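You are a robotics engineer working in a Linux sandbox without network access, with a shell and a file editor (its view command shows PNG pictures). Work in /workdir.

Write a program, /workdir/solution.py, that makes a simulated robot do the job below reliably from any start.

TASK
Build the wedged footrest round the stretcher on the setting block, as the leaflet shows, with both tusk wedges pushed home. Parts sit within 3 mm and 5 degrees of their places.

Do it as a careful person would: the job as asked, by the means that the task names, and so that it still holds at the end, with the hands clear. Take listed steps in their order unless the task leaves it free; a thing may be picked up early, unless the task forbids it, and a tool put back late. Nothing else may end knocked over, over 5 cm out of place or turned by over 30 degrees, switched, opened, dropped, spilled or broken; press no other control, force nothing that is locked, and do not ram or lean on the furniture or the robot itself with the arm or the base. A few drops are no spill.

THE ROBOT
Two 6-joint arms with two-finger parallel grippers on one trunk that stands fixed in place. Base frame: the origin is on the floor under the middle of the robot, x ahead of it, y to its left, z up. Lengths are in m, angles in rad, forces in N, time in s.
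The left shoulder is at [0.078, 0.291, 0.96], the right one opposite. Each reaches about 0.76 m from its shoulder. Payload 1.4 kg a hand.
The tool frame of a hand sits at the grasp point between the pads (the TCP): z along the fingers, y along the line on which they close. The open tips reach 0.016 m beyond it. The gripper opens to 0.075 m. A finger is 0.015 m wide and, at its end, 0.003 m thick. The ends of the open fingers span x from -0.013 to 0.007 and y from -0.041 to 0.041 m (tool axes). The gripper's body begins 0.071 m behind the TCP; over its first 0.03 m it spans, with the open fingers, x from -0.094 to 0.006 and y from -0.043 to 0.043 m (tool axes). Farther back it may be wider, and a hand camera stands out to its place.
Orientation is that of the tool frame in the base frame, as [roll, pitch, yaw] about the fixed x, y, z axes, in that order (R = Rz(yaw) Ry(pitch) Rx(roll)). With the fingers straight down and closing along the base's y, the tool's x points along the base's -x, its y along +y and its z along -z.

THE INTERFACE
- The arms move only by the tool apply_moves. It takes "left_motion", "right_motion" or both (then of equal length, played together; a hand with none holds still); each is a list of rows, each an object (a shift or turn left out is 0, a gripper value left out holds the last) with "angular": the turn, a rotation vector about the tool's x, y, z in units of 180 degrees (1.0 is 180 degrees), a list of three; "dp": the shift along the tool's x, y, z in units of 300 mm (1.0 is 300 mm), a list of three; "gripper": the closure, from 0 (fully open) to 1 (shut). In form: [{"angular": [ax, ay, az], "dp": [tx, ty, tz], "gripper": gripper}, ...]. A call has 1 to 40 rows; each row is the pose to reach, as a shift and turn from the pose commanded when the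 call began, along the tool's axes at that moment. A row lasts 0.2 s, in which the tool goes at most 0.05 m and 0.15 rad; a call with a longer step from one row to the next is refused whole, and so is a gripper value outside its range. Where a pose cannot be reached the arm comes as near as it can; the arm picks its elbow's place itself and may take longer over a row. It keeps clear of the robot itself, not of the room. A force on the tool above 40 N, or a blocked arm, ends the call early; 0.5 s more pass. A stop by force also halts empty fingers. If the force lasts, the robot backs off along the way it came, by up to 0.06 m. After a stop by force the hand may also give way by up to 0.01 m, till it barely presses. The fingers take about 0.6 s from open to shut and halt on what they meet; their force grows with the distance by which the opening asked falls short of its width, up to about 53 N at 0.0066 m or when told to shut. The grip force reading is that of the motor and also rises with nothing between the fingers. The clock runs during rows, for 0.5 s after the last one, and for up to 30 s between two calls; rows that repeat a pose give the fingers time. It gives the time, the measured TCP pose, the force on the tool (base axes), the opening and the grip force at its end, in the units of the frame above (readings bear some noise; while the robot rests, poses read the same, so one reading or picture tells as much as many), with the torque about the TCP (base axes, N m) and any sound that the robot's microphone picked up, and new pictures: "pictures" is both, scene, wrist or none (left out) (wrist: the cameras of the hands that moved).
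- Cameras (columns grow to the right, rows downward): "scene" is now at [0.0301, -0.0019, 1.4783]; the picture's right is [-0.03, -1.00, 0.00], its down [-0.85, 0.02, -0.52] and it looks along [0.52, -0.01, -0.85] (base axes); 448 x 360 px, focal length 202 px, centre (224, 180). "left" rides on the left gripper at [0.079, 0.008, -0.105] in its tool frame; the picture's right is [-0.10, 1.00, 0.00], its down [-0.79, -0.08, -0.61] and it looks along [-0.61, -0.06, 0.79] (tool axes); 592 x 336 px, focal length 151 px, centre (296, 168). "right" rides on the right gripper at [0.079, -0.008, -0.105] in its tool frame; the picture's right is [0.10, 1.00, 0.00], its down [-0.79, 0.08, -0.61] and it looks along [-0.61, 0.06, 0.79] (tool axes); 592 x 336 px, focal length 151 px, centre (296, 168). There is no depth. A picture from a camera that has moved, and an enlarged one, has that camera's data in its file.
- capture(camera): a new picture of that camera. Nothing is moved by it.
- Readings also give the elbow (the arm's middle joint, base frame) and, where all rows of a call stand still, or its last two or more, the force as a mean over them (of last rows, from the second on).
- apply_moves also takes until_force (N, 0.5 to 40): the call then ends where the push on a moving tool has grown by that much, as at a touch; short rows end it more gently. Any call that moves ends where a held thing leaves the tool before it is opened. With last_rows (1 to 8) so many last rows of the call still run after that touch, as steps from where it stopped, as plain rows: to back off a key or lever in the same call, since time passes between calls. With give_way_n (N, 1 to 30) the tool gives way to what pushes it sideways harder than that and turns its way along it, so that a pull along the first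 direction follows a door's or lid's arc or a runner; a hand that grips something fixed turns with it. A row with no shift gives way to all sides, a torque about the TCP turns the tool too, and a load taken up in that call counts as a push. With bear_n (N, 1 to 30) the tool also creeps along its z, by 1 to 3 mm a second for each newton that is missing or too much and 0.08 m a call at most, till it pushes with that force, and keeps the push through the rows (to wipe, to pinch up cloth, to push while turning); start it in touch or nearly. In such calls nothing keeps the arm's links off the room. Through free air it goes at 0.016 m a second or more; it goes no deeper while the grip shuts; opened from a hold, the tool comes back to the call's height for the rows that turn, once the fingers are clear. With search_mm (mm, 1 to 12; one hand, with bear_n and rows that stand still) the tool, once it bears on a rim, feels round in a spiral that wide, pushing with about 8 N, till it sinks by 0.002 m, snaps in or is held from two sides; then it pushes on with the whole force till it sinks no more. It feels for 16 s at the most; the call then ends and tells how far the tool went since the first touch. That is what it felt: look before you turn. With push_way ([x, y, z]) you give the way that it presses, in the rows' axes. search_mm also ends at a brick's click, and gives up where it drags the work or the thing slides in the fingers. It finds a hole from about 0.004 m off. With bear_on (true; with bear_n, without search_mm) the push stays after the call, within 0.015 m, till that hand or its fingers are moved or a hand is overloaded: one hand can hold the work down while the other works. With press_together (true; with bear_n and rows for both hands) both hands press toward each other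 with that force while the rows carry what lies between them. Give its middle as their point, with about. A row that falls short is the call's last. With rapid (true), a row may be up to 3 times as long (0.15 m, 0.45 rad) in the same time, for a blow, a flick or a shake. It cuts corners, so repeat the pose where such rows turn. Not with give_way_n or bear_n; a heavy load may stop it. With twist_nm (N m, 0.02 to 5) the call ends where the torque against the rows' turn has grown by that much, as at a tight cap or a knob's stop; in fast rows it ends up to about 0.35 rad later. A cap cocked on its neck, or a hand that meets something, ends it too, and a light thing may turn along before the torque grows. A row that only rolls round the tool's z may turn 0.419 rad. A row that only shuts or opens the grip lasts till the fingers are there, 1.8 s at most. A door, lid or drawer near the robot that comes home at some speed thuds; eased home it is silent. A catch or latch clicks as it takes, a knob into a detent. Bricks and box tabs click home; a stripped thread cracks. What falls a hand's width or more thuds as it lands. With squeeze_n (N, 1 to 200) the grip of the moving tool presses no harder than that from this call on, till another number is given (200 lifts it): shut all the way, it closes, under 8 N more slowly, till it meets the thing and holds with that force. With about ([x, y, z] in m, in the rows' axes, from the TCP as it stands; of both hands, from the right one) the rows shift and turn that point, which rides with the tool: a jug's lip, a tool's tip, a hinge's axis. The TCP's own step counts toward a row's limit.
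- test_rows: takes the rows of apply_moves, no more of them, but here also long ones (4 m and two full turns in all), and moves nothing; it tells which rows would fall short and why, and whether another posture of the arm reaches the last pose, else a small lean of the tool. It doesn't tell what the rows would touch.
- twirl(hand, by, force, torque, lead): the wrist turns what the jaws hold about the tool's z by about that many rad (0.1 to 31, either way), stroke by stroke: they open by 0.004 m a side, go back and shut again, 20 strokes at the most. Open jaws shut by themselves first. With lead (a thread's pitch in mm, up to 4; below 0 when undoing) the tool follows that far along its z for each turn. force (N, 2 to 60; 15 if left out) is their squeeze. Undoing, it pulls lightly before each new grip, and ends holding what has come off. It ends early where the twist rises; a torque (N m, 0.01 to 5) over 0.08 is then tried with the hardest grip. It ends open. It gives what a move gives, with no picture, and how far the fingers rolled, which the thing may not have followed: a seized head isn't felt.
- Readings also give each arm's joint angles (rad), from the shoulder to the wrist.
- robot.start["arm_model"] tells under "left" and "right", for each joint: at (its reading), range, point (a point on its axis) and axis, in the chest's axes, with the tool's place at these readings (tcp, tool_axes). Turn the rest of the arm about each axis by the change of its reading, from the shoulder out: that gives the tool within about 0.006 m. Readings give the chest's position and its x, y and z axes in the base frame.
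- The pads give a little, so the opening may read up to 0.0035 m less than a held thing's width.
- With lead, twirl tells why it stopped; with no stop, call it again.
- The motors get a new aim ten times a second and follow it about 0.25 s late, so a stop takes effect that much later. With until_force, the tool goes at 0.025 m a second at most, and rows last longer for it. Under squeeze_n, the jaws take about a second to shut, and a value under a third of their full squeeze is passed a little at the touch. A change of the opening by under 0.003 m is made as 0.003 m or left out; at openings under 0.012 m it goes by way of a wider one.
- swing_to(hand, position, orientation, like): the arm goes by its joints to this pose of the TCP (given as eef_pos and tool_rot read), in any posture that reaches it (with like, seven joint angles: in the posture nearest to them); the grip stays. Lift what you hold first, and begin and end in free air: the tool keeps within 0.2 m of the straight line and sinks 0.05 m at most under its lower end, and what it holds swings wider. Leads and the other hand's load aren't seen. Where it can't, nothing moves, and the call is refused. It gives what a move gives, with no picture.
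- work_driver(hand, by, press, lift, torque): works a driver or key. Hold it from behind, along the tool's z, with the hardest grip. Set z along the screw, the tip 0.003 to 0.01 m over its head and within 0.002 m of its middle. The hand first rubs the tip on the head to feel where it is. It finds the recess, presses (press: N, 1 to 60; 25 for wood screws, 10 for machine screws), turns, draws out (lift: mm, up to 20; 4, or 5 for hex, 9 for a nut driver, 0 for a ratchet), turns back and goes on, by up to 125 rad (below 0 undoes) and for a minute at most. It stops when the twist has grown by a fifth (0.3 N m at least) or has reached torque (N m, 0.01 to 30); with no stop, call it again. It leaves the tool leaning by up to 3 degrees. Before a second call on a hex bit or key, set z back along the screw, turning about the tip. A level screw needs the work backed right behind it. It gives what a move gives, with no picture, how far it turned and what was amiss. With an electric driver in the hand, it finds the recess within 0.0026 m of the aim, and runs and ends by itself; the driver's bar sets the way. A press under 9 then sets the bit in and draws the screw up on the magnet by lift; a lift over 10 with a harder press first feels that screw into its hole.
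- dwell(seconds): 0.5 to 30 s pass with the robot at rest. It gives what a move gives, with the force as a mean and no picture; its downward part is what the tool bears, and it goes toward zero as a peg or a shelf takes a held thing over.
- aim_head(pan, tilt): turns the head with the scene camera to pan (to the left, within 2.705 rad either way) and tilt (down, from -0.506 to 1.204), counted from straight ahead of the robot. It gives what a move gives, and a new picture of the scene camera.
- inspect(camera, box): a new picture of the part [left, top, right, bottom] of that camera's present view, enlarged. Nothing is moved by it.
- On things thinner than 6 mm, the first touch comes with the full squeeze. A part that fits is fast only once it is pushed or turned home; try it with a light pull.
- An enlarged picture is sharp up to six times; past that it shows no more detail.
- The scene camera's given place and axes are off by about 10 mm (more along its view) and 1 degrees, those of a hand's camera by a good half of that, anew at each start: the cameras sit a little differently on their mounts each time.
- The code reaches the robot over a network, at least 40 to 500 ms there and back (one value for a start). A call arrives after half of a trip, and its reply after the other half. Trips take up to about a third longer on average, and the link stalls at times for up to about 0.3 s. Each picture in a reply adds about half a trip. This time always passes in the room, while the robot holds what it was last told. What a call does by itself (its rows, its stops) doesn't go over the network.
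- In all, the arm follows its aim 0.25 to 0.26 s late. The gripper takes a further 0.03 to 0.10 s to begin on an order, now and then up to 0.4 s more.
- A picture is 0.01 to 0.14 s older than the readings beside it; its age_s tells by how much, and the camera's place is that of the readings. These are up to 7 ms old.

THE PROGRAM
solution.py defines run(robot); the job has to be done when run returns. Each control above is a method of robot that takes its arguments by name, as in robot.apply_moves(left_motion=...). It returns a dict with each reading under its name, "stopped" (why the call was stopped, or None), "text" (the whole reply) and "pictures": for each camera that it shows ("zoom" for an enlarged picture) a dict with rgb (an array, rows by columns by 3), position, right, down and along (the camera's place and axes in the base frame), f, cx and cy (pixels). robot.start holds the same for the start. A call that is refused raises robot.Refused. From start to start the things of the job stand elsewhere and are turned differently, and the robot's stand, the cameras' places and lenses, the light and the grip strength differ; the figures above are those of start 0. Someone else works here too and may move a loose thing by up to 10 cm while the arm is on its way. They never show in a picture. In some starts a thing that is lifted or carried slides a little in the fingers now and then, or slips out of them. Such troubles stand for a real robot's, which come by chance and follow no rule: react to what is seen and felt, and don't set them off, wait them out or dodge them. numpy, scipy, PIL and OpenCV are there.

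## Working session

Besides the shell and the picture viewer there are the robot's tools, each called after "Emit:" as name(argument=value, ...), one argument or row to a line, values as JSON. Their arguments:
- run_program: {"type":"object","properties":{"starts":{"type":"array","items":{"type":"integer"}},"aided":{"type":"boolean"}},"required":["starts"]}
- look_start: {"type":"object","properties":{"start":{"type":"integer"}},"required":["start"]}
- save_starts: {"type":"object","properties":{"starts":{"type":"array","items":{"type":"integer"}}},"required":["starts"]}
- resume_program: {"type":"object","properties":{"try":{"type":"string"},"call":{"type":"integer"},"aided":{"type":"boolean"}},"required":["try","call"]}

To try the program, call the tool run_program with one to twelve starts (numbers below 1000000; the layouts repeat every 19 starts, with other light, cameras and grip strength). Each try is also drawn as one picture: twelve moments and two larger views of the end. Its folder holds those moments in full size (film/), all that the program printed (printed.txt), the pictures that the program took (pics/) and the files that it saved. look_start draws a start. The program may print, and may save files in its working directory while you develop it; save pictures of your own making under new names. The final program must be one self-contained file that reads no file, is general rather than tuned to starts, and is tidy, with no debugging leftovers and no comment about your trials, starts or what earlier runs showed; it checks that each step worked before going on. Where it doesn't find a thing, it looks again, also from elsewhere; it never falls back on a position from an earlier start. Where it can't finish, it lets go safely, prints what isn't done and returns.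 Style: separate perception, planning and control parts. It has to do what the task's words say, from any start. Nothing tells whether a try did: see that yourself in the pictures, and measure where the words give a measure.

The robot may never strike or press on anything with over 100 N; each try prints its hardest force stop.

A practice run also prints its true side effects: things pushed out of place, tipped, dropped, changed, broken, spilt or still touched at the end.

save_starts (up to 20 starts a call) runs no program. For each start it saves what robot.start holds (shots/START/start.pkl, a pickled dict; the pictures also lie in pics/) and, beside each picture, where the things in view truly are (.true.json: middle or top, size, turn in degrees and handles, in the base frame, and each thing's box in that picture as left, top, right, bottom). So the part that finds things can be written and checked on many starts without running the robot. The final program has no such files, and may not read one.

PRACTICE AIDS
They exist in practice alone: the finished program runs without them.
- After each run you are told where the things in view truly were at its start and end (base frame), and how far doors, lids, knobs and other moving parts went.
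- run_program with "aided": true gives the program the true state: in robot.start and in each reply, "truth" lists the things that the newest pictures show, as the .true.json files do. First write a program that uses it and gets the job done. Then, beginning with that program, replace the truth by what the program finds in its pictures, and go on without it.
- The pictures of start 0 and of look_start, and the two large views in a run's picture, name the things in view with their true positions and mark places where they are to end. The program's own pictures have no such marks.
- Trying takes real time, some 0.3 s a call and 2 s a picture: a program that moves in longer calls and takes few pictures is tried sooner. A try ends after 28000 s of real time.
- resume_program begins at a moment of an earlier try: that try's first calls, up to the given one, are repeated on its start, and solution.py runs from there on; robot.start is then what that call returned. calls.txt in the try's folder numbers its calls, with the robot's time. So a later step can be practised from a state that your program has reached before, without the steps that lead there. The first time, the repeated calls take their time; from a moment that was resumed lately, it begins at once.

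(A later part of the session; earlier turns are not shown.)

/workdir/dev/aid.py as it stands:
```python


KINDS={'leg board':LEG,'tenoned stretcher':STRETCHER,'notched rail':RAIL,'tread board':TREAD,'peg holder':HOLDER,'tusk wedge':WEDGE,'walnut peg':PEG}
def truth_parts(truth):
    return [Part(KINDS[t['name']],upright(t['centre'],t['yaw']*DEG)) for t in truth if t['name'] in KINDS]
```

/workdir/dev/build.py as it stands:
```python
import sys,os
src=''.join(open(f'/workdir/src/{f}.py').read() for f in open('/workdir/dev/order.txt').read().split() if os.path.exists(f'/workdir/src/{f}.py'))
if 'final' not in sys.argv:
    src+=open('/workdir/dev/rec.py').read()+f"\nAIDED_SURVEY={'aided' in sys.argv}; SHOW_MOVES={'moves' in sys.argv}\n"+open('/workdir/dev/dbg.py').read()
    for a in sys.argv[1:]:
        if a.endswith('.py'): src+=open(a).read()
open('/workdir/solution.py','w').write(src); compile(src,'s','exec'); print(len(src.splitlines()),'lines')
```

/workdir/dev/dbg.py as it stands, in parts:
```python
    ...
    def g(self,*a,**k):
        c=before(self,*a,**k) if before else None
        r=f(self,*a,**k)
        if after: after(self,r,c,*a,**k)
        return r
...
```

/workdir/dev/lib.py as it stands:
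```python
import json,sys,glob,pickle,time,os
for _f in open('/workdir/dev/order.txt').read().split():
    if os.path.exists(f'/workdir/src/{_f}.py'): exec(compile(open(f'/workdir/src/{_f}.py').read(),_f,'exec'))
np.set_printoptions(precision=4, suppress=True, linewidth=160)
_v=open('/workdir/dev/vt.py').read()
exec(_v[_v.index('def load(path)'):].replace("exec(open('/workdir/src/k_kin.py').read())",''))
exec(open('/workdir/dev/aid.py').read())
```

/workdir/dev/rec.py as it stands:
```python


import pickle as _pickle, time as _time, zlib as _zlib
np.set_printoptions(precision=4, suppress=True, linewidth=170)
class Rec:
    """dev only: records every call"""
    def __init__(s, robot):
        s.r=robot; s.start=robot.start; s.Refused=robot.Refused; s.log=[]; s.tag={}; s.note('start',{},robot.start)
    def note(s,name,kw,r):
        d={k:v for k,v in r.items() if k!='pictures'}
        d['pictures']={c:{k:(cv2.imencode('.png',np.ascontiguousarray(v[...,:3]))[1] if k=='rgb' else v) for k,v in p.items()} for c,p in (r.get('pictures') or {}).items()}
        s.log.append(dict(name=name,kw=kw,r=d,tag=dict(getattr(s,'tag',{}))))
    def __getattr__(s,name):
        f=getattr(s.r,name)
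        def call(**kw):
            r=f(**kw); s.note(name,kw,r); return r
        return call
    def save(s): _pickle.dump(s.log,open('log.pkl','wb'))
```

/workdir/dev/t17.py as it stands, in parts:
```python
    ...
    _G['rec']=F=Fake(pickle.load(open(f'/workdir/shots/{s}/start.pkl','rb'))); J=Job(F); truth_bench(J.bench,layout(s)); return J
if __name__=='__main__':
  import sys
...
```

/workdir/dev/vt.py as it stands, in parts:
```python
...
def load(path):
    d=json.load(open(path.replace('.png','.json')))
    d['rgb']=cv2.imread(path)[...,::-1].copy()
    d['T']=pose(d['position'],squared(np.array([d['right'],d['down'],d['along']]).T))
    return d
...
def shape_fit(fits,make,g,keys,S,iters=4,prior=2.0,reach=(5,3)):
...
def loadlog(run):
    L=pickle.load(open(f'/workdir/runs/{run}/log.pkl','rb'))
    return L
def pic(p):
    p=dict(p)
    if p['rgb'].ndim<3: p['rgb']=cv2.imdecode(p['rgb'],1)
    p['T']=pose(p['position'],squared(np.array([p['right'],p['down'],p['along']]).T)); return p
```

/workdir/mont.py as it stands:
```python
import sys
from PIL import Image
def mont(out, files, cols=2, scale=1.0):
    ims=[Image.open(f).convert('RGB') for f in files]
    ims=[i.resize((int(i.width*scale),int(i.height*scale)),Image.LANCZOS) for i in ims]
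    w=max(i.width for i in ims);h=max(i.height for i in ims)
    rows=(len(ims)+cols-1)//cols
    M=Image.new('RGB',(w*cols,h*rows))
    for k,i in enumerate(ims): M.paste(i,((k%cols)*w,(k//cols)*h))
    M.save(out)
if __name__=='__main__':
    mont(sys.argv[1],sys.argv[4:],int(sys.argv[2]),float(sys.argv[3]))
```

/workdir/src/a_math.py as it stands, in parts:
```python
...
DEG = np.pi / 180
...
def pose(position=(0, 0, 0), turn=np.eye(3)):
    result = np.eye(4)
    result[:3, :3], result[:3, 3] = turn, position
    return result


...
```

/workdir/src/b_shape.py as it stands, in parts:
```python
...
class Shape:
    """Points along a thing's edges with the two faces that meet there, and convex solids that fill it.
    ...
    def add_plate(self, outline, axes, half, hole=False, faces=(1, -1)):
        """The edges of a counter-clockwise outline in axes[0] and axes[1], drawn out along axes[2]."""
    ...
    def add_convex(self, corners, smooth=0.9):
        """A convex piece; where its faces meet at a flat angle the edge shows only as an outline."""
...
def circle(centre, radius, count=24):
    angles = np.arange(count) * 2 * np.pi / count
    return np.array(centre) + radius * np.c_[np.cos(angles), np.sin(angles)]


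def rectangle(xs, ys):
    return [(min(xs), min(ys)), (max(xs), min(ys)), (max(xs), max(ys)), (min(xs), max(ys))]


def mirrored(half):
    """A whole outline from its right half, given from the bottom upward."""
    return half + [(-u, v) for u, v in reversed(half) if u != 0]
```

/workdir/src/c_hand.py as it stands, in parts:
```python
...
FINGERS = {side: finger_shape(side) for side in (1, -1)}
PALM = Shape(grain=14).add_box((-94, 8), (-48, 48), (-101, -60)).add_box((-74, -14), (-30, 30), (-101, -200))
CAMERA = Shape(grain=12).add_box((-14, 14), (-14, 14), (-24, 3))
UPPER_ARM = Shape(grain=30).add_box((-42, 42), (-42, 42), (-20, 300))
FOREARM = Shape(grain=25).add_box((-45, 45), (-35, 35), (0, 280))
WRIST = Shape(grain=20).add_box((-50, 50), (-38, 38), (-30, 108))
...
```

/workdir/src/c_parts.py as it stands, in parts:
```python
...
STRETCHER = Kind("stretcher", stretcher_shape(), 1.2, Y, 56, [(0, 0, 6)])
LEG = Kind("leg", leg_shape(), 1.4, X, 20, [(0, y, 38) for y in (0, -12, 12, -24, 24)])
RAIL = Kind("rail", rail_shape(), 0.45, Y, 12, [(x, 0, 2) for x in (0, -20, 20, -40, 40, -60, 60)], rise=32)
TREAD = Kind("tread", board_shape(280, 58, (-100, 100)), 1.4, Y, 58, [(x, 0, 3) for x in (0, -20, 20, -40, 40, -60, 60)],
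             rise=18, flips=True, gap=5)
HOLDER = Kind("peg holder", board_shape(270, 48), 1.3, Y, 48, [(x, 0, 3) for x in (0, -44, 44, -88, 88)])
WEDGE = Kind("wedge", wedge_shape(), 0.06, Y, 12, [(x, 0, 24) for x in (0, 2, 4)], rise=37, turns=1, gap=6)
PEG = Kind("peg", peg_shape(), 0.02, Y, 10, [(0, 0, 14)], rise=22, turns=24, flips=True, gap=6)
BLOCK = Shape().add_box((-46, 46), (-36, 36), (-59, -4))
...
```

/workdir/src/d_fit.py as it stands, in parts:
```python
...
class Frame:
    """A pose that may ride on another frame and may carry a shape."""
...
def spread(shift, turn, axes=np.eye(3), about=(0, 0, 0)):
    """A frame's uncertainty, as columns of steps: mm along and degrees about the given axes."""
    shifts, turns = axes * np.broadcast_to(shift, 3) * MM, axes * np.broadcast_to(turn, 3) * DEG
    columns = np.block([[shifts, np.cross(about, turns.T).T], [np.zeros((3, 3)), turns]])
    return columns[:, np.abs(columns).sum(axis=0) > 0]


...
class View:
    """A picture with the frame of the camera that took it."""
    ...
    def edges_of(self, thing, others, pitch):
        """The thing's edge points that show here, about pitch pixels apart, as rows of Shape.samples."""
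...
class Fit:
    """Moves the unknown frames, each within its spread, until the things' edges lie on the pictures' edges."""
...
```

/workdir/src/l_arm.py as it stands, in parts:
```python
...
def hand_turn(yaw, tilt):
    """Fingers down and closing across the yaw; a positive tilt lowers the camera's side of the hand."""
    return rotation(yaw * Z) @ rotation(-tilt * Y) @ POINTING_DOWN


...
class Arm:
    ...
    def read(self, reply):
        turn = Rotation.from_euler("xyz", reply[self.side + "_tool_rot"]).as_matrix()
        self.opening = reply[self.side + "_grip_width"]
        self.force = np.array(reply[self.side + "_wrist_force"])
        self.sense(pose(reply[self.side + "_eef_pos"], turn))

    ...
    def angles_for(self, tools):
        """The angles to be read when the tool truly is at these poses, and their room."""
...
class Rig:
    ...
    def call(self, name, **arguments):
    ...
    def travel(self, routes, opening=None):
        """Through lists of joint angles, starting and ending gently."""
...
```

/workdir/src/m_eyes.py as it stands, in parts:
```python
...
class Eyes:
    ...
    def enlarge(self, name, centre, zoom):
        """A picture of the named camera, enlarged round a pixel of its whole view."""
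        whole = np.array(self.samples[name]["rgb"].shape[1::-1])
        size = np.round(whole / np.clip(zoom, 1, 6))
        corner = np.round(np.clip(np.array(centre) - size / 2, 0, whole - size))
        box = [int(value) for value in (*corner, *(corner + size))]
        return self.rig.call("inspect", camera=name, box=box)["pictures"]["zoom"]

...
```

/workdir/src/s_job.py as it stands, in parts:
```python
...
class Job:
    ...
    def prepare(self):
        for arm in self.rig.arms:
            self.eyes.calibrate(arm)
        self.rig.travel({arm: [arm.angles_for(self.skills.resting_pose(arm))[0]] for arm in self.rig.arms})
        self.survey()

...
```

```bash
cd /workdir; grep -n "plan tread" runs/011_start0/dbg.txt; awk '/plan tread/{c++} c==1' runs/011_start0/dbg.txt | cut -c1-250; tail -1 runs/011_start0/dbg.txt
```

```text
527:[507] plan tread [504. 278. 749.] ('left', array([-46.,   0.,   8.]), 'tilt', 50, 'yaw', -5, -90, 'lean', 6, 1) (0.1s)
571:[545] plan tread [492. 415. 749.] ('left', array([-5.,  0.,  9.]), 'tilt', 40, 'yaw', -4, -90, 'lean', 0, 1) (0.1s)
[507] plan tread [504. 278. 749.] ('left', array([-46.,   0.,   8.]), 'tilt', 50, 'yaw', -5, -90, 'lean', 6, 1) (0.1s)
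[509] look l hand[ 0.1  0.5  0.1 -0.3 -0.1  0.1] leg:0.94/218 wed:0.97/31 rai:0.88/80 tre:1.00/84 leg:0.88/81 rai:0.95/152 peg:1.00/7 peg:1.00/10 peg:1.00/8 peg:1.00/6 str:0.95/83 | tre[-0.2 -1.9  0.   0.   0.   0.1] str[ 0.2 -1.8  0.   0.   0.   0. 
[510]   move l err[-1.2  0.2  1.8  0.1 -0.1 -0.4] lag[ 0.7 -0.1 -1.1 -0.1  0.1  0.3]
[511] look l hand[ 0.5 -0.2 -1.  -0.2 -0.1  0. ] leg:0.90/93 wed:1.00/10 rai:1.00/3 tre:0.88/209 leg:0.95/22 wed:1.00/1 tre:1.00/50 str:0.95/43 |  (0.7s)
[512]   move l err[-0.7 -0.9  0.3 -0.  -0.1 -0.1] lag[ 1.1  0.5 -1.3 -0.1  0.1  0.3]
[513]   move l err[-1.5 -0.  -1.6 -0.1  0.3 -0. ] lag[ 2.1  0.5 -0.3 -0.  -0.   0.3]
[514]   move l err[-0.2  0.5 -0.5 -0.1  0.2  0.1] lag[ 2.2  0.2 -0.   0.  -0.2  0.3]
[515] opening 0 [0.0573]
[516]   move l err[-1.1 -1.3 -2.7 -0.1  0.3 -0.3] lag[ 0.6  0.8  1.6  0.  -0.2  0.2]
[517]   move l err[-1.2 -0.  -1.   0.1  0.4 -0.1] lag[ 1.4  0.8  2.2 -0.  -0.4  0.2]
[518] look l hand[-0.1 -0.3  0.3 -0.1 -0.1 -0.1] leg:0.84/19 rai:0.97/29 tre:0.79/291 leg:0.91/55 rai:0.89/47 tre:0.79/38 peg:1.00/1 peg:1.00/6 peg:1.00/6 str:0.89/19 | tre[-6.7 -0.  -4.1 -0.1 -3.3  0. ] (1.1s)
[520] look l hand[ 0.7  0.9 -1.8  0.2 -0.2 -0.1] leg:0.72/53 rai:0.85/26 tre:0.82/254 rai:0.98/64 peg:0.88/8 | tre[ 4.  -1.2  3.3  0.5  2.3  0.2] (1.1s)
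INS tread [-10.3192  -9.5823  36.883    5.1333   3.4319  -0.0188]
[521]   move l err[-1.6  0.9 -5.8  0.5  0.3 -0. ] lag[ 0.9 -0.6  3.5 -0.3 -0.2  0. ]
[523] look l hand[ 1.   0.5 -0.2  0.1 -0.1  0.1] leg:0.96/180 wed:1.00/25 rai:1.00/63 tre:0.94/411 leg:1.00/115 wed:1.00/11 rai:0.95/241 peg:1.00/9 peg:1.00/6 str:1.00/66 peg:1.00/18 |  (1.3s)
INS tread [-1.3212  0.2565 25.1793  5.4961  0.6466  0.0457]
[524]   move l err[ 0.1  0.  -3.3  0.2  0.2  0. ] lag[ 0.9 -0.6  5.4 -0.4 -0.3 -0. ]
[525]   move l err[ 0.1  0.4 -0.5  0.2  0.2  0. ] lag[ 0.8 -0.8  5.7 -0.6 -0.5 -0. ]
[526]   move l err[ 0.8  0.8  0.4 -0.3 -0.2  0.1] lag[ 0.3 -1.3  5.5 -0.4 -0.4 -0.1]
[527]   move l err[-0.5 -0.9  3.1 -0.2 -0.2 -0.2] lag[ 0.6 -0.8  5.5 -0.3 -0.2 -0. ]
[528]   move l err[-0.7 -0.3  3.5 -0.2 -0.2  0. ] lag[ 1.  -0.5  5.5 -0.1 -0.1 -0. ]
[529]   move l err[ 0.2 -0.3  7.1 -0.1 -0.1 -0. ] lag[ 0.9 -0.4  5.5 -0.1 -0.1 -0. ]
[531] look l hand[ 0.3  0.1  0.1  0.  -0.1  0.1] leg:0.92/217 wed:1.00/17 rai:0.97/67 tre:0.94/410 leg:0.99/122 wed:1.00/11 rai:0.96/239 peg:1.00/9 peg:1.00/6 str:1.00/66 peg:1.00/18 |  (1.6s)
INS tread [ 0.7382  0.8017 28.4542  6.0674 -0.0892 -0.0648]
[532]   move l err[ 0.1  0.1  6.  -0.1  0.3  0. ] lag[ 0.9 -0.4  5.5 -0.1 -0.1 -0. ]
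   down 18 [-0.0905  1.0446 24.1251  5.7468 -0.0615  0.0518] [-6.5  1.7 -2.2]
[533]   move l err[ 0.9 -1.4  7.5 -0.6 -0.  -0.3] lag[ 0.6  0.   5.5  0.1 -0.1  0. ]
   down 13 [ 1.4636  1.5896 21.006   6.0238 -0.6095 -0.2701] [ 2.2  0.4 -0.2]
[534]   move l err[ 1.3 -1.5 12.4 -0.8 -0.7 -0.2] lag[0.2 0.5 5.5 0.3 0.1 0.1]
   down 8 [ 1.5707  2.1979 21.0686  6.6848 -0.7787 -0.1585] [ 3.9 -1.4  2.9]
[535]   move l err[ 1.1 -2.4 17.  -0.8 -0.7 -0.3] lag[-0.1  1.2  5.5  0.6  0.3  0.2]
   down 3 [ 2.4736  1.8997 20.6654  6.7531 -0.7909 -0.2994] [ 1.7 -0.5  2.8]
[536]   move l err[ 0.9 -2.7 21.8 -0.8 -1.1 -0.2] lag[-0.4  2.   5.5  0.8  0.6  0.3]
   down -2 [ 2.7697  1.8012 20.5108  7.0723 -0.8188 -0.1809] [-1.7  1.2  1. ]
[537]   move l err[ 1.9 -2.2 26.3 -0.9 -1.2 -0.3] lag[-1.   2.6  5.5  1.1  1.   0.4]
   down -7 [ 2.2739  2.7184 20.0659  7.2375 -0.8982 -0.3015] [ 0.8 -0.8  2.5]
[539] look l hand[ 0.2 -0.   1.  -0.1 -0.1  0.1] leg:0.96/202 wed:1.00/34 rai:0.97/65 tre:0.90/405 leg:0.97/118 wed:1.00/11 rai:0.95/243 peg:0.95/21 peg:1.00/7 str:1.00/68 peg:1.00/19 |  (2.4s)
INS tread [ 2.7356  2.6431 21.0682  7.2349 -0.8418 -0.3243]
[540]   move l err[-0.8 -0.1  0.8 -0.1  0.2  0.1] lag[0. 0. 0. 0. 0. 0.]
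[541] opening 0.0653 [0.0655]
[542]   move l err[-0.1 -0.1  0.6 -0.  -0.4  0.1] lag[ 0.   0.  -0.3  0.   0.2 -0.1]
[543]   move l err[-0.5 -0.5 -5.2  0.1  0.2  0.1] lag[ 0.3  0.4  2.8 -0.   0.1 -0.1]
[545] look l hand[-0.4 -0.5  0.7  0.   0.1 -0.3] leg:0.95/223 wed:1.00/12 rai:1.00/31 tre:0.66/333 leg:0.98/149 wed:1.00/11 rai:0.98/321 peg:1.00/32 peg:1.00/12 str:1.00/84 peg:1.00/53 | tre[-3.3  2.5 -7.9  1.3 -0.8  2.4] peg[ 0.4  0.1  0.1 -0.9  1.4
INS tread [-0.5803  5.1833 13.1577  8.5472 -1.5121  2.1054]
END 586 941
```

```bash
cd /workdir; cat > dev/t20.py <<'E'
exec(open('/workdir/dev/lib.py').read())
L=loadlog(sys.argv[1]); last=None
for i,l in enumerate(L):
    w=[(t['centre'],t['tilt']) for t in l['r'].get('truth',[]) if t['name']==sys.argv[2] and float(sys.argv[3])<t['centre'][2]<float(sys.argv[4])]
    if w and w!=last: print(i,l['r'].get('clock'),w); last=w
E
python3 dev/t20.py 011_start0 'tusk wedge' 0.79 0.815; cd runs/011_start0; ls ov_* | tr '\n' ' '; du -sh .
```

```text
134 166.4 [([0.43, -0.194, 0.813], 0)]
158 192.2 [([0.552, -0.117, 0.813], 1)]
159 193.8 [([0.551, -0.117, 0.808], 1)]
163 197.2 [([0.551, -0.117, 0.806], 1)]
167 200.5 [([0.551, -0.117, 0.805], 1)]
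170 None [([0.551, -0.117, 0.804], 1)]
171 203.9 [([0.551, -0.118, 0.803], 0)]
175 207.3 [([0.551, -0.118, 0.802], 0)]
178 None [([0.551, -0.118, 0.801], 0)]
197 242.8 [([0.394, 0.028, 0.813], 0), ([0.551, -0.118, 0.801], 0)]
198 244.5 [([0.551, -0.118, 0.801], 0)]
203 255.8 [([0.551, -0.119, 0.801], 0)]
207 258.4 [([0.551, -0.119, 0.802], 0)]
220 273.4 [([0.552, 0.118, 0.813], 1), ([0.551, -0.119, 0.802], 0)]
221 274.8 [([0.552, 0.117, 0.81], 1), ([0.551, -0.118, 0.802], 0)]
223 None [([0.552, 0.117, 0.809], 1), ([0.551, -0.118, 0.803], 0)]
225 278.0 [([0.552, 0.117, 0.806], 1), ([0.551, -0.118, 0.803], 0)]
229 281.2 [([0.552, 0.117, 0.804], 1), ([0.551, -0.118, 0.803], 0)]
230 None [([0.552, 0.118, 0.804], 1), ([0.551, -0.118, 0.803], 0)]
233 284.5 [([0.552, 0.118, 0.803], 1), ([0.551, -0.118, 0.804], 0)]
236 None [([0.552, 0.118, 0.802], 1), ([0.551, -0.118, 0.804], 0)]
237 287.8 [([0.552, 0.118, 0.801], 1), ([0.551, -0.118, 0.804], 0)]
241 294.4 [([0.552, 0.118, 0.801], 1), ([0.55, -0.117, 0.804], 0)]
242 295.5 [([0.552, 0.118, 0.801], 0), ([0.55, -0.117, 0.803], 0)]
270 339.1 [([0.552, 0.118, 0.801], 0), ([0.551, -0.117, 0.803], 0)]
280 350.4 [([0.552, 0.118, 0.802], 0), ([0.551, -0.117, 0.803], 0)]
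281 351.9 [([0.552, 0.118, 0.802], 0), ([0.551, -0.117, 0.804], 0)]
362 459.6 [([0.552, 0.118, 0.803], 0), ([0.551, -0.117, 0.804], 0)]
411 518.2 [([0.552, 0.118, 0.803], 0), ([0.55, -0.117, 0.804], 0)]
452 569.2 [([0.552, 0.118, 0.803], 0), ([0.551, -0.117, 0.804], 0)]
455 573.7 [([0.552, 0.118, 0.803], 0), ([0.55, -0.117, 0.804], 0)]
496 621.5 [([0.552, 0.118, 0.804], 0), ([0.55, -0.117, 0.804], 0)]
577 727.9 [([0.552, 0.118, 0.804], 0), ([0.55, -0.117, 0.805], 0)]
ov_0007.jpg ov_0009.jpg ov_0011.jpg ov_0018.jpg ov_0020.jpg ov_0023.jpg ov_0032.jpg ov_0038.jpg ov_0040.jpg ov_0042.jpg ov_0050.jpg ov_0052.jpg ov_0055.jpg ov_0065.jpg ov_0072.jpg ov_0082.jpg ov_0084.jpg ov_0089.jpg ov_0091.jpg ov_0096.jpg ov_0098.jpg ov_0103.jpg ov_0105.jpg ov_0110.jpg ov_0112.jpg ov_0118.jpg ov_0122.jpg ov_0125.jpg ov_0128.jpg ov_0136.jpg ov_0139.jpg ov_0143.jpg ov_0150.jpg ov_0162.jpg ov_0166.jpg ov_0170.jpg ov_0174.jpg ov_0178.jpg ov_0185.jpg ov_0188.jpg ov_0191.jpg ov_0199.jpg ov_0202.jpg ov_0206.jpg ov_0212.jpg ov_0224.jpg ov_0228.jpg ov_0232.jpg ov_0236.jpg ov_0240.jpg ov_0247.jpg ov_0250.jpg ov_0252.jpg ov_0261.jpg ov_0263.jpg ov_0266.jpg ov_0276.jpg ov_0286.jpg ov_0292.jpg ov_0294.jpg ov_0296.jpg ov_0303.jpg ov_0305.jpg ov_0308.jpg ov_0318.jpg ov_0328.jpg ov_0334.jpg ov_0336.jpg ov_0339.jpg ov_0346.jpg ov_0349.jpg ov_0353.jpg ov_0359.jpg ov_0368.jpg ov_0375.jpg ov_0377.jpg ov_0380.jpg ov_0387.jpg ov_0390.jpg ov_0394.jpg ov_0405.jpg ov_0414.jpg ov_0421.jpg ov_0424.jpg ov_0427.jpg ov_0435.jpg ov_0438.jpg ov_0442.jpg ov_0449.jpg ov_0458.jpg ov_0465.jpg ov_0467.jpg ov_0470.jpg ov_0477.jpg ov_0480.jpg ov_0484.jpg ov_0491.jpg ov_0500.jpg ov_0507.jpg ov_0509.jpg ov_0511.jpg ov_0518.jpg ov_0520.jpg ov_0523.jpg ov_0531.jpg ov_0539.jpg ov_0545.jpg ov_0547.jpg ov_0549.jpg ov_0560.jpg ov_0562.jpg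 ov_0565.jpg ov_0571.jpg ov_0579.jpg ov_0585.jpg 136M	.
```

```bash
cd /workdir; ls runs/002_start0/pics runs/003_start0/pics | grep png | tr '\n' ' '; python3 mont.py v/a.png 4 0.75 runs/002_start0/pics/*zoom.png
```

```text
000_left.png 000_right.png 000_scene.png 001_zoom.png 002_zoom.png 003_zoom.png 004_zoom.png 005_zoom.png 006_zoom.png 007_zoom.png 008_zoom.png 000_left.png 000_right.png 000_scene.png 001_left.png 001_right.png 001_scene.png 002_scene.png 003_zoom.png 004_zoom.png 005_zoom.png 006_zoom.png 007_zoom.png 008_zoom.png 053_left.png 053_scene.png 054_zoom.png 055_zoom.png 056_left.png 056_scene.png 057_zoom.png 058_zoom.png 059_left.png 059_scene.png 060_zoom.png 061_left.png 061_scene.png 062_zoom.png 
```

View /workdir/v/a.png

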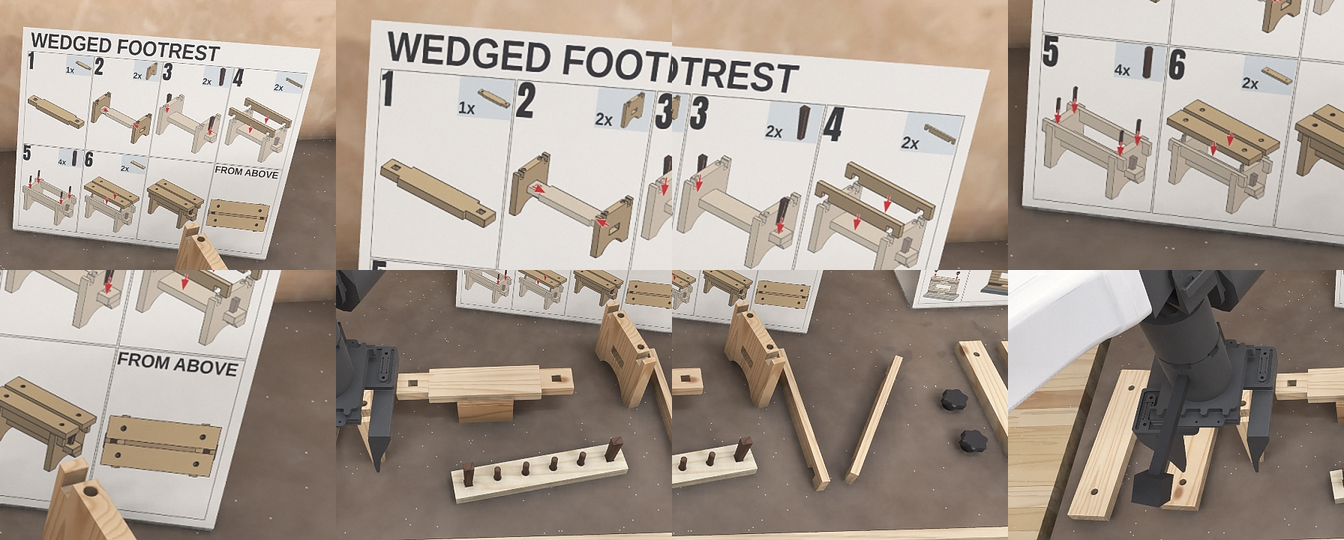

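```bash
cd /workdir; cat > dev/x1.py <<'E'

def _build(self):
    self.prepare(); arm=self.rig.arms[1]
    for y,z in((-0.14,1.02),(-0.24,1.06)):
        self.rig.travel({arm:[arm.angles_for(pose((0.45,-0.25,1.03),hand_turn(0,60*DEG)))[0],arm.angles_for(pose((0.73,y,z),hand_turn(0,68*DEG)))[0]]})
        self.rig.call('capture',camera='right')
        for u in range(160,460,70):
            for v in (30,70,110):
                self.eyes.enlarge('right',(u,v),5)
Job.build=_build
E
python3 dev/build.py aided dev/x1.py
```

```text
1548 lines
```

Emit:
run_program(
  starts=[0],
  aided=true,
)

```text
start 0: the program ran to its end; ended at 26 s after 41 calls; force stops 0; side effects: none; picture: runs/012_start0/film.png
truly, at the start (base frame, m): leg board middle [0.512, 0.18, 0.8], turned -86.0 degrees; tusk wedge middle [0.395, 0.027, 0.777], turned -81.0 degrees; notched rail middle [0.507, -0.302, 0.756], turned 4.0 degrees; tread board middle [0.503, 0.277, 0.749], turned -5.0 degrees; leg board middle [0.6, -0.232, 0.8], turned -74.0 degrees; tusk wedge middle [0.43, -0.194, 0.777], turned -81.0 degrees; notched rail middle [0.499, -0.423, 0.756], turned 148.0 degrees; tread board middle [0.491, 0.414, 0.749], turned -4.0 degrees; walnut peg middle [0.401, -0.015, 0.766], turned -81.0 degrees; walnut peg middle [0.409, -0.059, 0.766], turned -81.0 degrees; walnut peg middle [0.416, -0.102, 0.766], turned -81.0 degrees; walnut peg middle [0.423, -0.145, 0.766], turned -81.0 degrees; star knob middle [0.446, -0.56, 0.752], turned 90.0 degrees; tenoned stretcher middle [0.551, 0.0, 0.799], turned -90.0 degrees; peg holder middle [0.412, -0.08, 0.749], turned -81.0 degrees; star knob middle [0.526, -0.56, 0.752], turned 90.0 degrees
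truly, at the end (base frame, m): leg board middle [0.512, 0.18, 0.8], turned -86.0 degrees; tusk wedge middle [0.395, 0.027, 0.777], turned -81.0 degrees; notched rail middle [0.507, -0.302, 0.756], turned 4.0 degrees; tread board middle [0.503, 0.277, 0.749], turned -5.0 degrees; leg board middle [0.6, -0.232, 0.8], turned -74.0 degrees; tusk wedge middle [0.43, -0.194, 0.777], turned -81.0 degrees; notched rail middle [0.499, -0.423, 0.756], turned 148.0 degrees; tread board middle [0.491, 0.414, 0.749], turned -4.0 degrees; walnut peg middle [0.401, -0.015, 0.766], turned -81.0 degrees; walnut peg middle [0.409, -0.059, 0.766], turned -81.0 degrees; walnut peg middle [0.416, -0.102, 0.766], turned -81.0 degrees; walnut peg middle [0.423, -0.145, 0.766], turned -81.0 degrees; leaflet middle [0.834, -0.174, 0.873], turned -102.0 degrees; tenoned stretcher middle [0.551, 0.0, 0.799], turned -90.0 degrees
```

```bash
cd /workdir; python3 mont.py v/a.png 6 0.45 $(ls runs/012_start0/pics/*zoom.png | tail -30); ls runs/012_start0/pics/*zoom.png | tail -30 | xargs -n1 basename | tr '\n' ' '
```

```text
012_zoom.png 013_zoom.png 014_zoom.png 015_zoom.png 016_zoom.png 017_zoom.png 018_zoom.png 019_zoom.png 020_zoom.png 021_zoom.png 022_zoom.png 023_zoom.png 024_zoom.png 025_zoom.png 026_zoom.png 030_zoom.png 031_zoom.png 032_zoom.png 033_zoom.png 034_zoom.png 035_zoom.png 036_zoom.png 037_zoom.png 038_zoom.png 039_zoom.png 040_zoom.png 041_zoom.png 042_zoom.png 043_zoom.png 044_zoom.png 
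```

View /workdir/v/a.png

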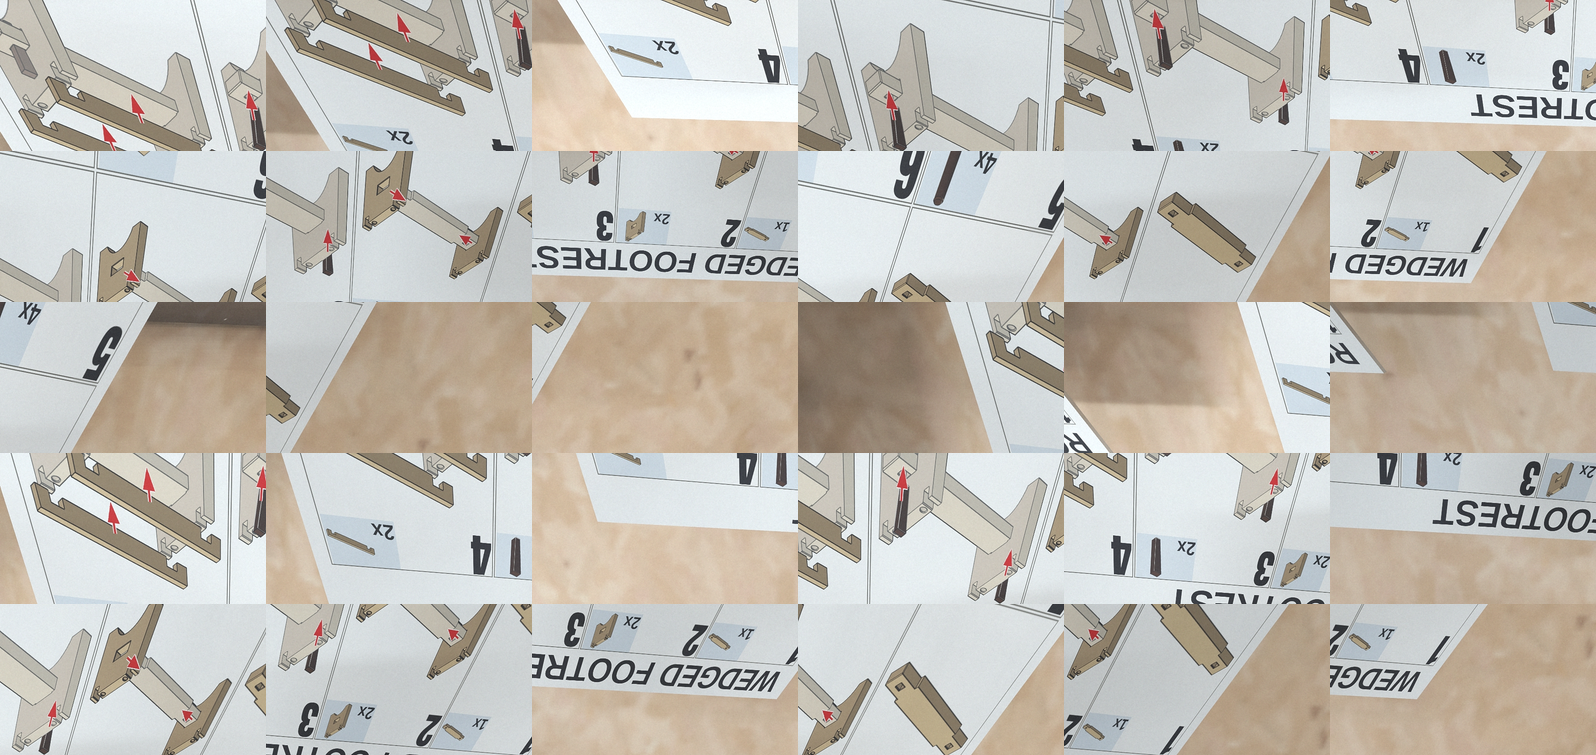

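```bash
cd /workdir; cat > dev/x1.py <<'E'

def _build(self):
    self.prepare(); arm=self.rig.arms[1]
    for y,z,t in((-0.30,0.99,64),(-0.06,0.95,54),(-0.13,0.95,54)):
        self.rig.travel({arm:[arm.angles_for(pose((0.55,-0.2,1.03),hand_turn(0,60*DEG)))[0],arm.angles_for(pose((0.71,y,z),hand_turn(0,t*DEG)))[0]]})
        self.rig.call('capture',camera='right')
        for u in (250,310,370):
            for v in (30,75):
                self.eyes.enlarge('right',(u,v),4.5)
Job.build=_build
E
python3 dev/build.py aided dev/x1.py
```

```text
1548 lines
```

Emit:
run_program(
  starts=[0],
  aided=true,
)

```text
start 0: the program ran to its end; ended at 18 s after 16 calls; force stops 0; side effects: none; picture: runs/013_start0/film.png
truly, at the start (base frame, m): leg board middle [0.512, 0.18, 0.8], turned -86.0 degrees; tusk wedge middle [0.395, 0.027, 0.777], turned -81.0 degrees; notched rail middle [0.507, -0.302, 0.756], turned 4.0 degrees; tread board middle [0.503, 0.277, 0.749], turned -5.0 degrees; leg board middle [0.6, -0.232, 0.8], turned -74.0 degrees; tusk wedge middle [0.43, -0.194, 0.777], turned -81.0 degrees; notched rail middle [0.499, -0.423, 0.756], turned 148.0 degrees; tread board middle [0.491, 0.414, 0.749], turned -4.0 degrees; walnut peg middle [0.401, -0.015, 0.766], turned -81.0 degrees; walnut peg middle [0.409, -0.059, 0.766], turned -81.0 degrees; walnut peg middle [0.416, -0.102, 0.766], turned -81.0 degrees; walnut peg middle [0.423, -0.145, 0.766], turned -81.0 degrees; star knob middle [0.446, -0.56, 0.752], turned 90.0 degrees; tenoned stretcher middle [0.551, 0.0, 0.799], turned -90.0 degrees; peg holder middle [0.412, -0.08, 0.749], turned -81.0 degrees; star knob middle [0.526, -0.56, 0.752], turned 90.0 degrees
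truly, at the end (base frame, m): leg board middle [0.512, 0.18, 0.8], turned -86.0 degrees; tusk wedge middle [0.395, 0.027, 0.777], turned -81.0 degrees; notched rail middle [0.507, -0.302, 0.756], turned 4.0 degrees; tread board middle [0.503, 0.277, 0.749], turned -5.0 degrees; leg board middle [0.6, -0.232, 0.8], turned -74.0 degrees; tusk wedge middle [0.43, -0.194, 0.777], turned -81.0 degrees; notched rail middle [0.499, -0.423, 0.756], turned 148.0 degrees; tread board middle [0.491, 0.414, 0.749], turned -4.0 degrees; walnut peg middle [0.401, -0.015, 0.766], turned -81.0 degrees; walnut peg middle [0.409, -0.059, 0.766], turned -81.0 degrees; walnut peg middle [0.416, -0.102, 0.766], turned -81.0 degrees; walnut peg middle [0.423, -0.145, 0.766], turned -81.0 degrees; tenoned stretcher middle [0.551, 0.0, 0.799], turned -90.0 degrees; leaflet middle [0.834, -0.174, 0.873], turned -102.0 degrees; peg holder middle [0.412, -0.08, 0.749], turned -81.0 degrees
```

```bash
cd /workdir; python3 mont.py v/a.png 6 0.45 $(ls runs/013_start0/pics/*zoom.png | tail -18); ls runs/013_start0/pics/*zoom.png | tail -18 | xargs -n1 basename | tr '\n' ' '
```

```text
001_zoom.png 002_zoom.png 007_zoom.png 008_zoom.png 012_zoom.png 013_zoom.png 014_zoom.png 015_zoom.png 016_zoom.png 017_zoom.png 
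```

View /workdir/v/a.png

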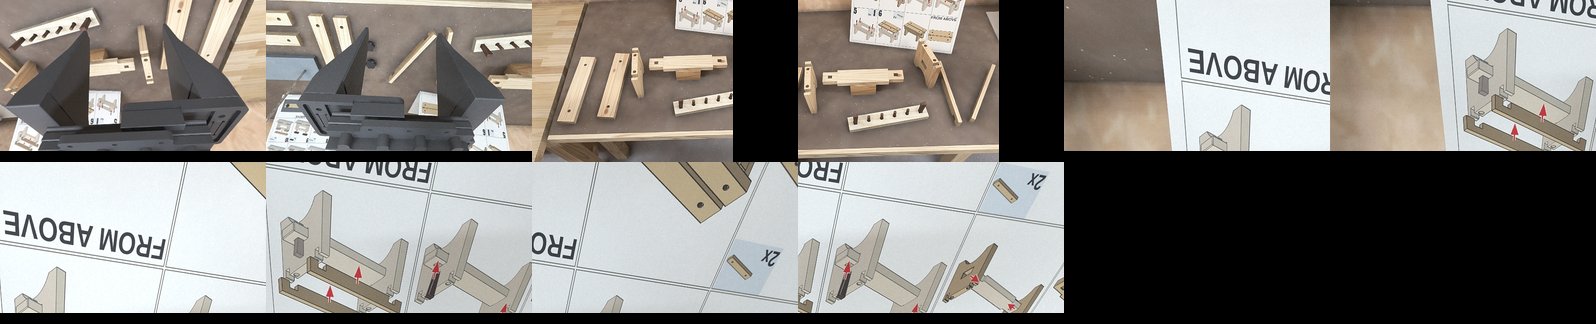

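```bash
cd /workdir; python3 - <<'E'
import cv2,numpy as np
im=cv2.imread('runs/013_start0/pics/013_zoom.png')[::-1,::-1]
c=im[30:290,110:330]
big=cv2.resize(c,None,fx=5,fy=5,interpolation=cv2.INTER_CUBIC)
for x in range(0,1100,100): cv2.line(big,(x,0),(x,8),(0,0,255),1); cv2.putText(big,str(x),(x,20),0,0.4,(0,0,255))
for y in range(0,1300,100): cv2.line(big,(0,y),(8,y),(0,0,255),1); cv2.putText(big,str(y),(10,y+4),0,0.4,(0,0,255))
cv2.imwrite('v/a.png',big)
E
```

```text
(no output)
```

View /workdir/v/a.png

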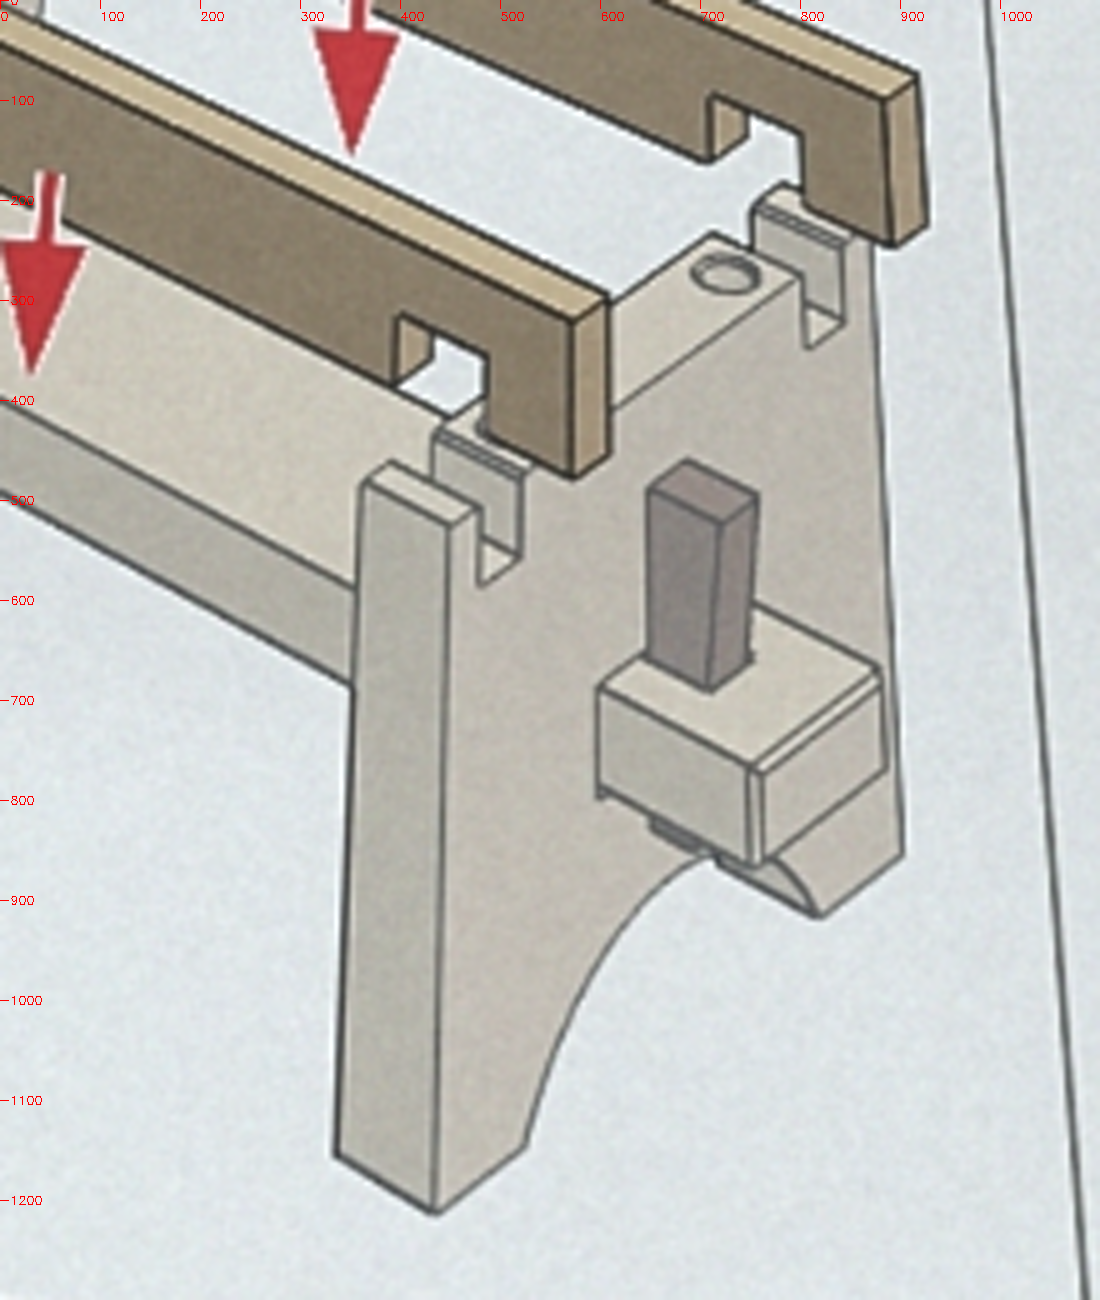

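```bash
cd /workdir; python3 - <<'E'
import cv2,numpy as np
P=np.array([(-68,61),(-68,-59),(-38,-59),(38,-59),(68,-59),(-59,45),(-46,45),(46,45),(59,45),(-20,9)],float)
Q=np.array([(450,527),(436,1214),(526,1146),(822,917),(903,856),(480,586),(520,557),(807,349),(843,323),(599,688)],float)
H,_=cv2.findHomography(Q,P)
f=lambda q:cv2.perspectiveTransform(np.array([q],float),H)[0].round(1)
print(f(Q)-P); print(f([(648,490),(688,460),(647,655),(599,788),(599,797),(710,853)]))
E
```

```text
[[-0.4  0.3]
 [ 2.1  0.1]
 [-3.4  0. ]
 [ 4.   0.1]
 [-2.5 -0.1]
 [ 0.8 -0.1]
 [ 0.3 -0.1]
 [ 0.6  0.1]
 [-0.5  0.1]
 [-0.9 -0.3]]
[[ -5.2  39.8]
 [  7.6  40. ]
 [ -6.2   8.2]
 [-21.   -9.3]
 [-21.  -10.9]
 [ 11.1 -34.7]]
```

```bash
cd /workdir; grep -h -i -o "sound[^\\n]*" runs/011_start0/calls.txt | sort | uniq -c | head; cat > dev/shp.py <<'E'
exec(open('/workdir/dev/lib.py').read())
G=dict(aw=41,ah=26,ni=46,no=59,nd=44,nc=1.5,my=21,mz0=-11,mz1=9,hr=5.8,hy=35,lt=10,lw=68,lh=60,
 sh=90,tw=20,se=142,sc=1.5,s0=108,s1=123,sy=7,st=9,sw=28, r0=89,r1=111,rd=0,rc=1.5,rl=130,rt=6,rh=16, tx=100,ty=0,tr=5.8,tl=140,tw2=29,tt=9, wb=1,wy=6,wt=8,ws=8,wh=32, pr=5,pc=1.2,ph=20,hl=135,hw=24)
def make(g):
    globals().update(g); S={}
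    shape = Shape(); radius = (aw ** 2 + ah ** 2) / (2 * ah)
    arch = [(radius * np.sin(a), -lh+ah - radius + radius * np.cos(a)) for a in np.linspace(0, np.arcsin(aw / radius), 9)]
    notch = [(no+nc, lh), (no, lh-nc), (no, nd), (ni, nd), (ni, lh-nc), (ni-nc, lh)]
    shape.add_plate(mirrored(arch + [(lw, -lh), (lw, lh)] + notch), (Y, Z, X), lt)
    shape.add_plate(rectangle((-my, my), (mz0, mz1)), (Y, Z, X), lt, hole=True)
    for side in (1, -1): shape.add_plate(circle((0, side * hy), hr), (X, Y, Z), lh, hole=True, faces=(1,))
    S['leg']=shape
    shape = Shape(); tenon = [(sh, -sw), (sh, -tw), (se-sc, -tw), (se, -tw+sc), (se, tw-sc), (se-sc, tw), (sh, tw), (sh, sw)]
    shape.add_plate(mirrored(tenon), (X, Y, Z), st)
    for side in (1, -1): shape.add_plate(rectangle((side * s0, side * s1), (-sy, sy)), (X, Y, Z), st, hole=True, faces=(1,))
    S['stretcher']=shape
    shape = Shape(); notch = [(r0-rc, -rh), (r0, -rh+rc), (r0, rd), (r1, rd), (r1, -rh+rc), (r1+rc, -rh)]
    shape.add_plate(mirrored(notch + [(rl, -rh), (rl, rh)]), (X, Z, Y), rt); S['rail']=shape
    shape = Shape(); shape.add_plate(rectangle((-tl, tl), (-tw2, tw2)), (X, Y, Z), tt)
    for h in (-tx,tx): shape.add_plate(circle((h, ty), tr), (X, Y, Z), tt, hole=True)
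    S['tread']=shape
    shape = Shape(); shape.add_plate(rectangle((-hl, hl), (-hw, hw)), (X, Y, Z), 9); S['peg holder']=shape
    S['wedge']=Shape(grain=5).add_convex([(x, y, z) for x, z in ((-8, wh), (wt, wh), (-ws, -wh), (wb, -wh)) for y in (-wy, wy)])
    rings = ((pr-pc, -ph), (pr, -ph+pc), (pr, ph-pc), (pr-pc, ph))
    S['peg']=Shape(grain=5).add_convex([(x, y, z) for radius, z in rings for x, y in circle((0, 0), radius, 16)], 0.6)
    for k in (LEG,STRETCHER,RAIL,TREAD,HOLDER):
        S[k.name].solids,S[k.name].low,S[k.name].high=k.shape.solids,k.shape.low,k.shape.high
    return S
KN={k.name:k for k in (LEG,STRETCHER,RAIL,TREAD,HOLDER,WEDGE,PEG)}
def rebuild(L,lk,S,loose=1.0):
    hand=Frame(lk['hand'],PALM); cam=Frame(lk['mount'],None,hand); head=Frame(lk['head']) if lk['head'] is not None else None
    shapes=[PALM,FINGERS[1],FINGERS[-1],CAMERA,UPPER_ARM,FOREARM,WRIST]
    scr=[[Frame(w,s) for w,s in zip(a,shapes)] for a in lk['screens']]; me=lk['arm']=='right'
    pics=[pic(l['r']['pictures']['zoom']) for l in L[lk['n']-len(lk['cams'])+1:lk['n']+1]]
    views=[View(p,head if c=='scene' else cam,scr[1-me]+(scr[me] if c=='scene' else scr[me][:3])) for p,c in zip(pics,lk['cams'])]
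    parts=[Frame(w,S[n],name=n) for n,w,_ in lk['parts']]
    vis=[p for p in parts if any(len(v.edges_of(p,parts,10))>4 for v in views)]
    unk={hand:spread(1,0.2)}
    if head: unk[head]=spread(2,0.1)
    for p,(n,w,par) in zip(parts,lk['parts']):
        if p in vis: unk[p]=spread((1.5,1.5,0),(0,0,1)) if par is None else spread(1.0*loose,1.0*loose)
    return Fit(views,vis,unk,parts+[Frame([p for p in parts if p.name=='stretcher'][0].world,BLOCK)],pitch=5)
if __name__=='__main__':
    run=sys.argv[1]; L=loadlog(run); LK=pickle.load(open(f'/workdir/runs/{run}/looks.pkl','rb')); g=dict(G); S=make(g)
    sel=[lk for i,lk in enumerate(LK) if (i%2==0 and not 80<lk['n']<112 and lk['n'] not in(518,520,545,547,549))]
    fits=[rebuild(L,lk,S) for lk in sel]; print(len(fits))
    shape_fit(fits,make,g,[k for k in g if k not in('ty',)],S,iters=3,prior=1.5,reach=(4,3))
    pickle.dump(g,open('/workdir/dev/g.pkl','wb'))
E
time python3 dev/shp.py 011_start0
```

```text
50
rms 0.5464029593898945 57988 0.700064505504056
rms 0.43330541549639456 56714 0.5565960568136644
rms 0.4268959744096524 57053 0.2444240361729002
aw=42.50(±0.17), ah=25.62(±0.14), ni=45.67(±0.03), no=58.63(±0.03), nd=43.81(±0.08), nc=0.72(±0.01), my=21.25(±0.07), mz0=-10.54(±0.14), mz1=9.32(±0.06), hr=5.58(±0.01), hy=34.92(±0.02), lt=9.99(±0.01), lw=67.95(±0.03), lh=59.72(±0.04), sh=90.17(±0.05), tw=20.06(±0.02), se=142.07(±0.05), sc=1.05(±0.05), s0=108.84(±0.09), s1=123.46(±0.06), sy=6.78(±0.04), st=8.76(±0.02), sw=28.07(±0.02), r0=89.55(±0.08), r1=110.88(±0.07), rd=0.30(±0.10), rc=1.02(±0.13), rl=130.22(±0.06), rt=5.96(±0.01), rh=15.85(±0.02), tx=99.92(±0.13), tr=5.34(±0.02), tl=140.06(±0.10), tw2=28.93(±0.03), tt=8.63(±0.01), wb=0.86(±0.18), wy=5.91(±0.02), wt=7.91(±0.05), ws=8.00(±1.50), wh=31.79(±0.14), pr=4.85(±0.02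), pc=1.13(±0.11), ph=19.97(±0.08), hl=135.70(±0.18), hw=24.09(±0.02)
real	0m21.075s
user	0m35.374s
sys	0m0.352s
```

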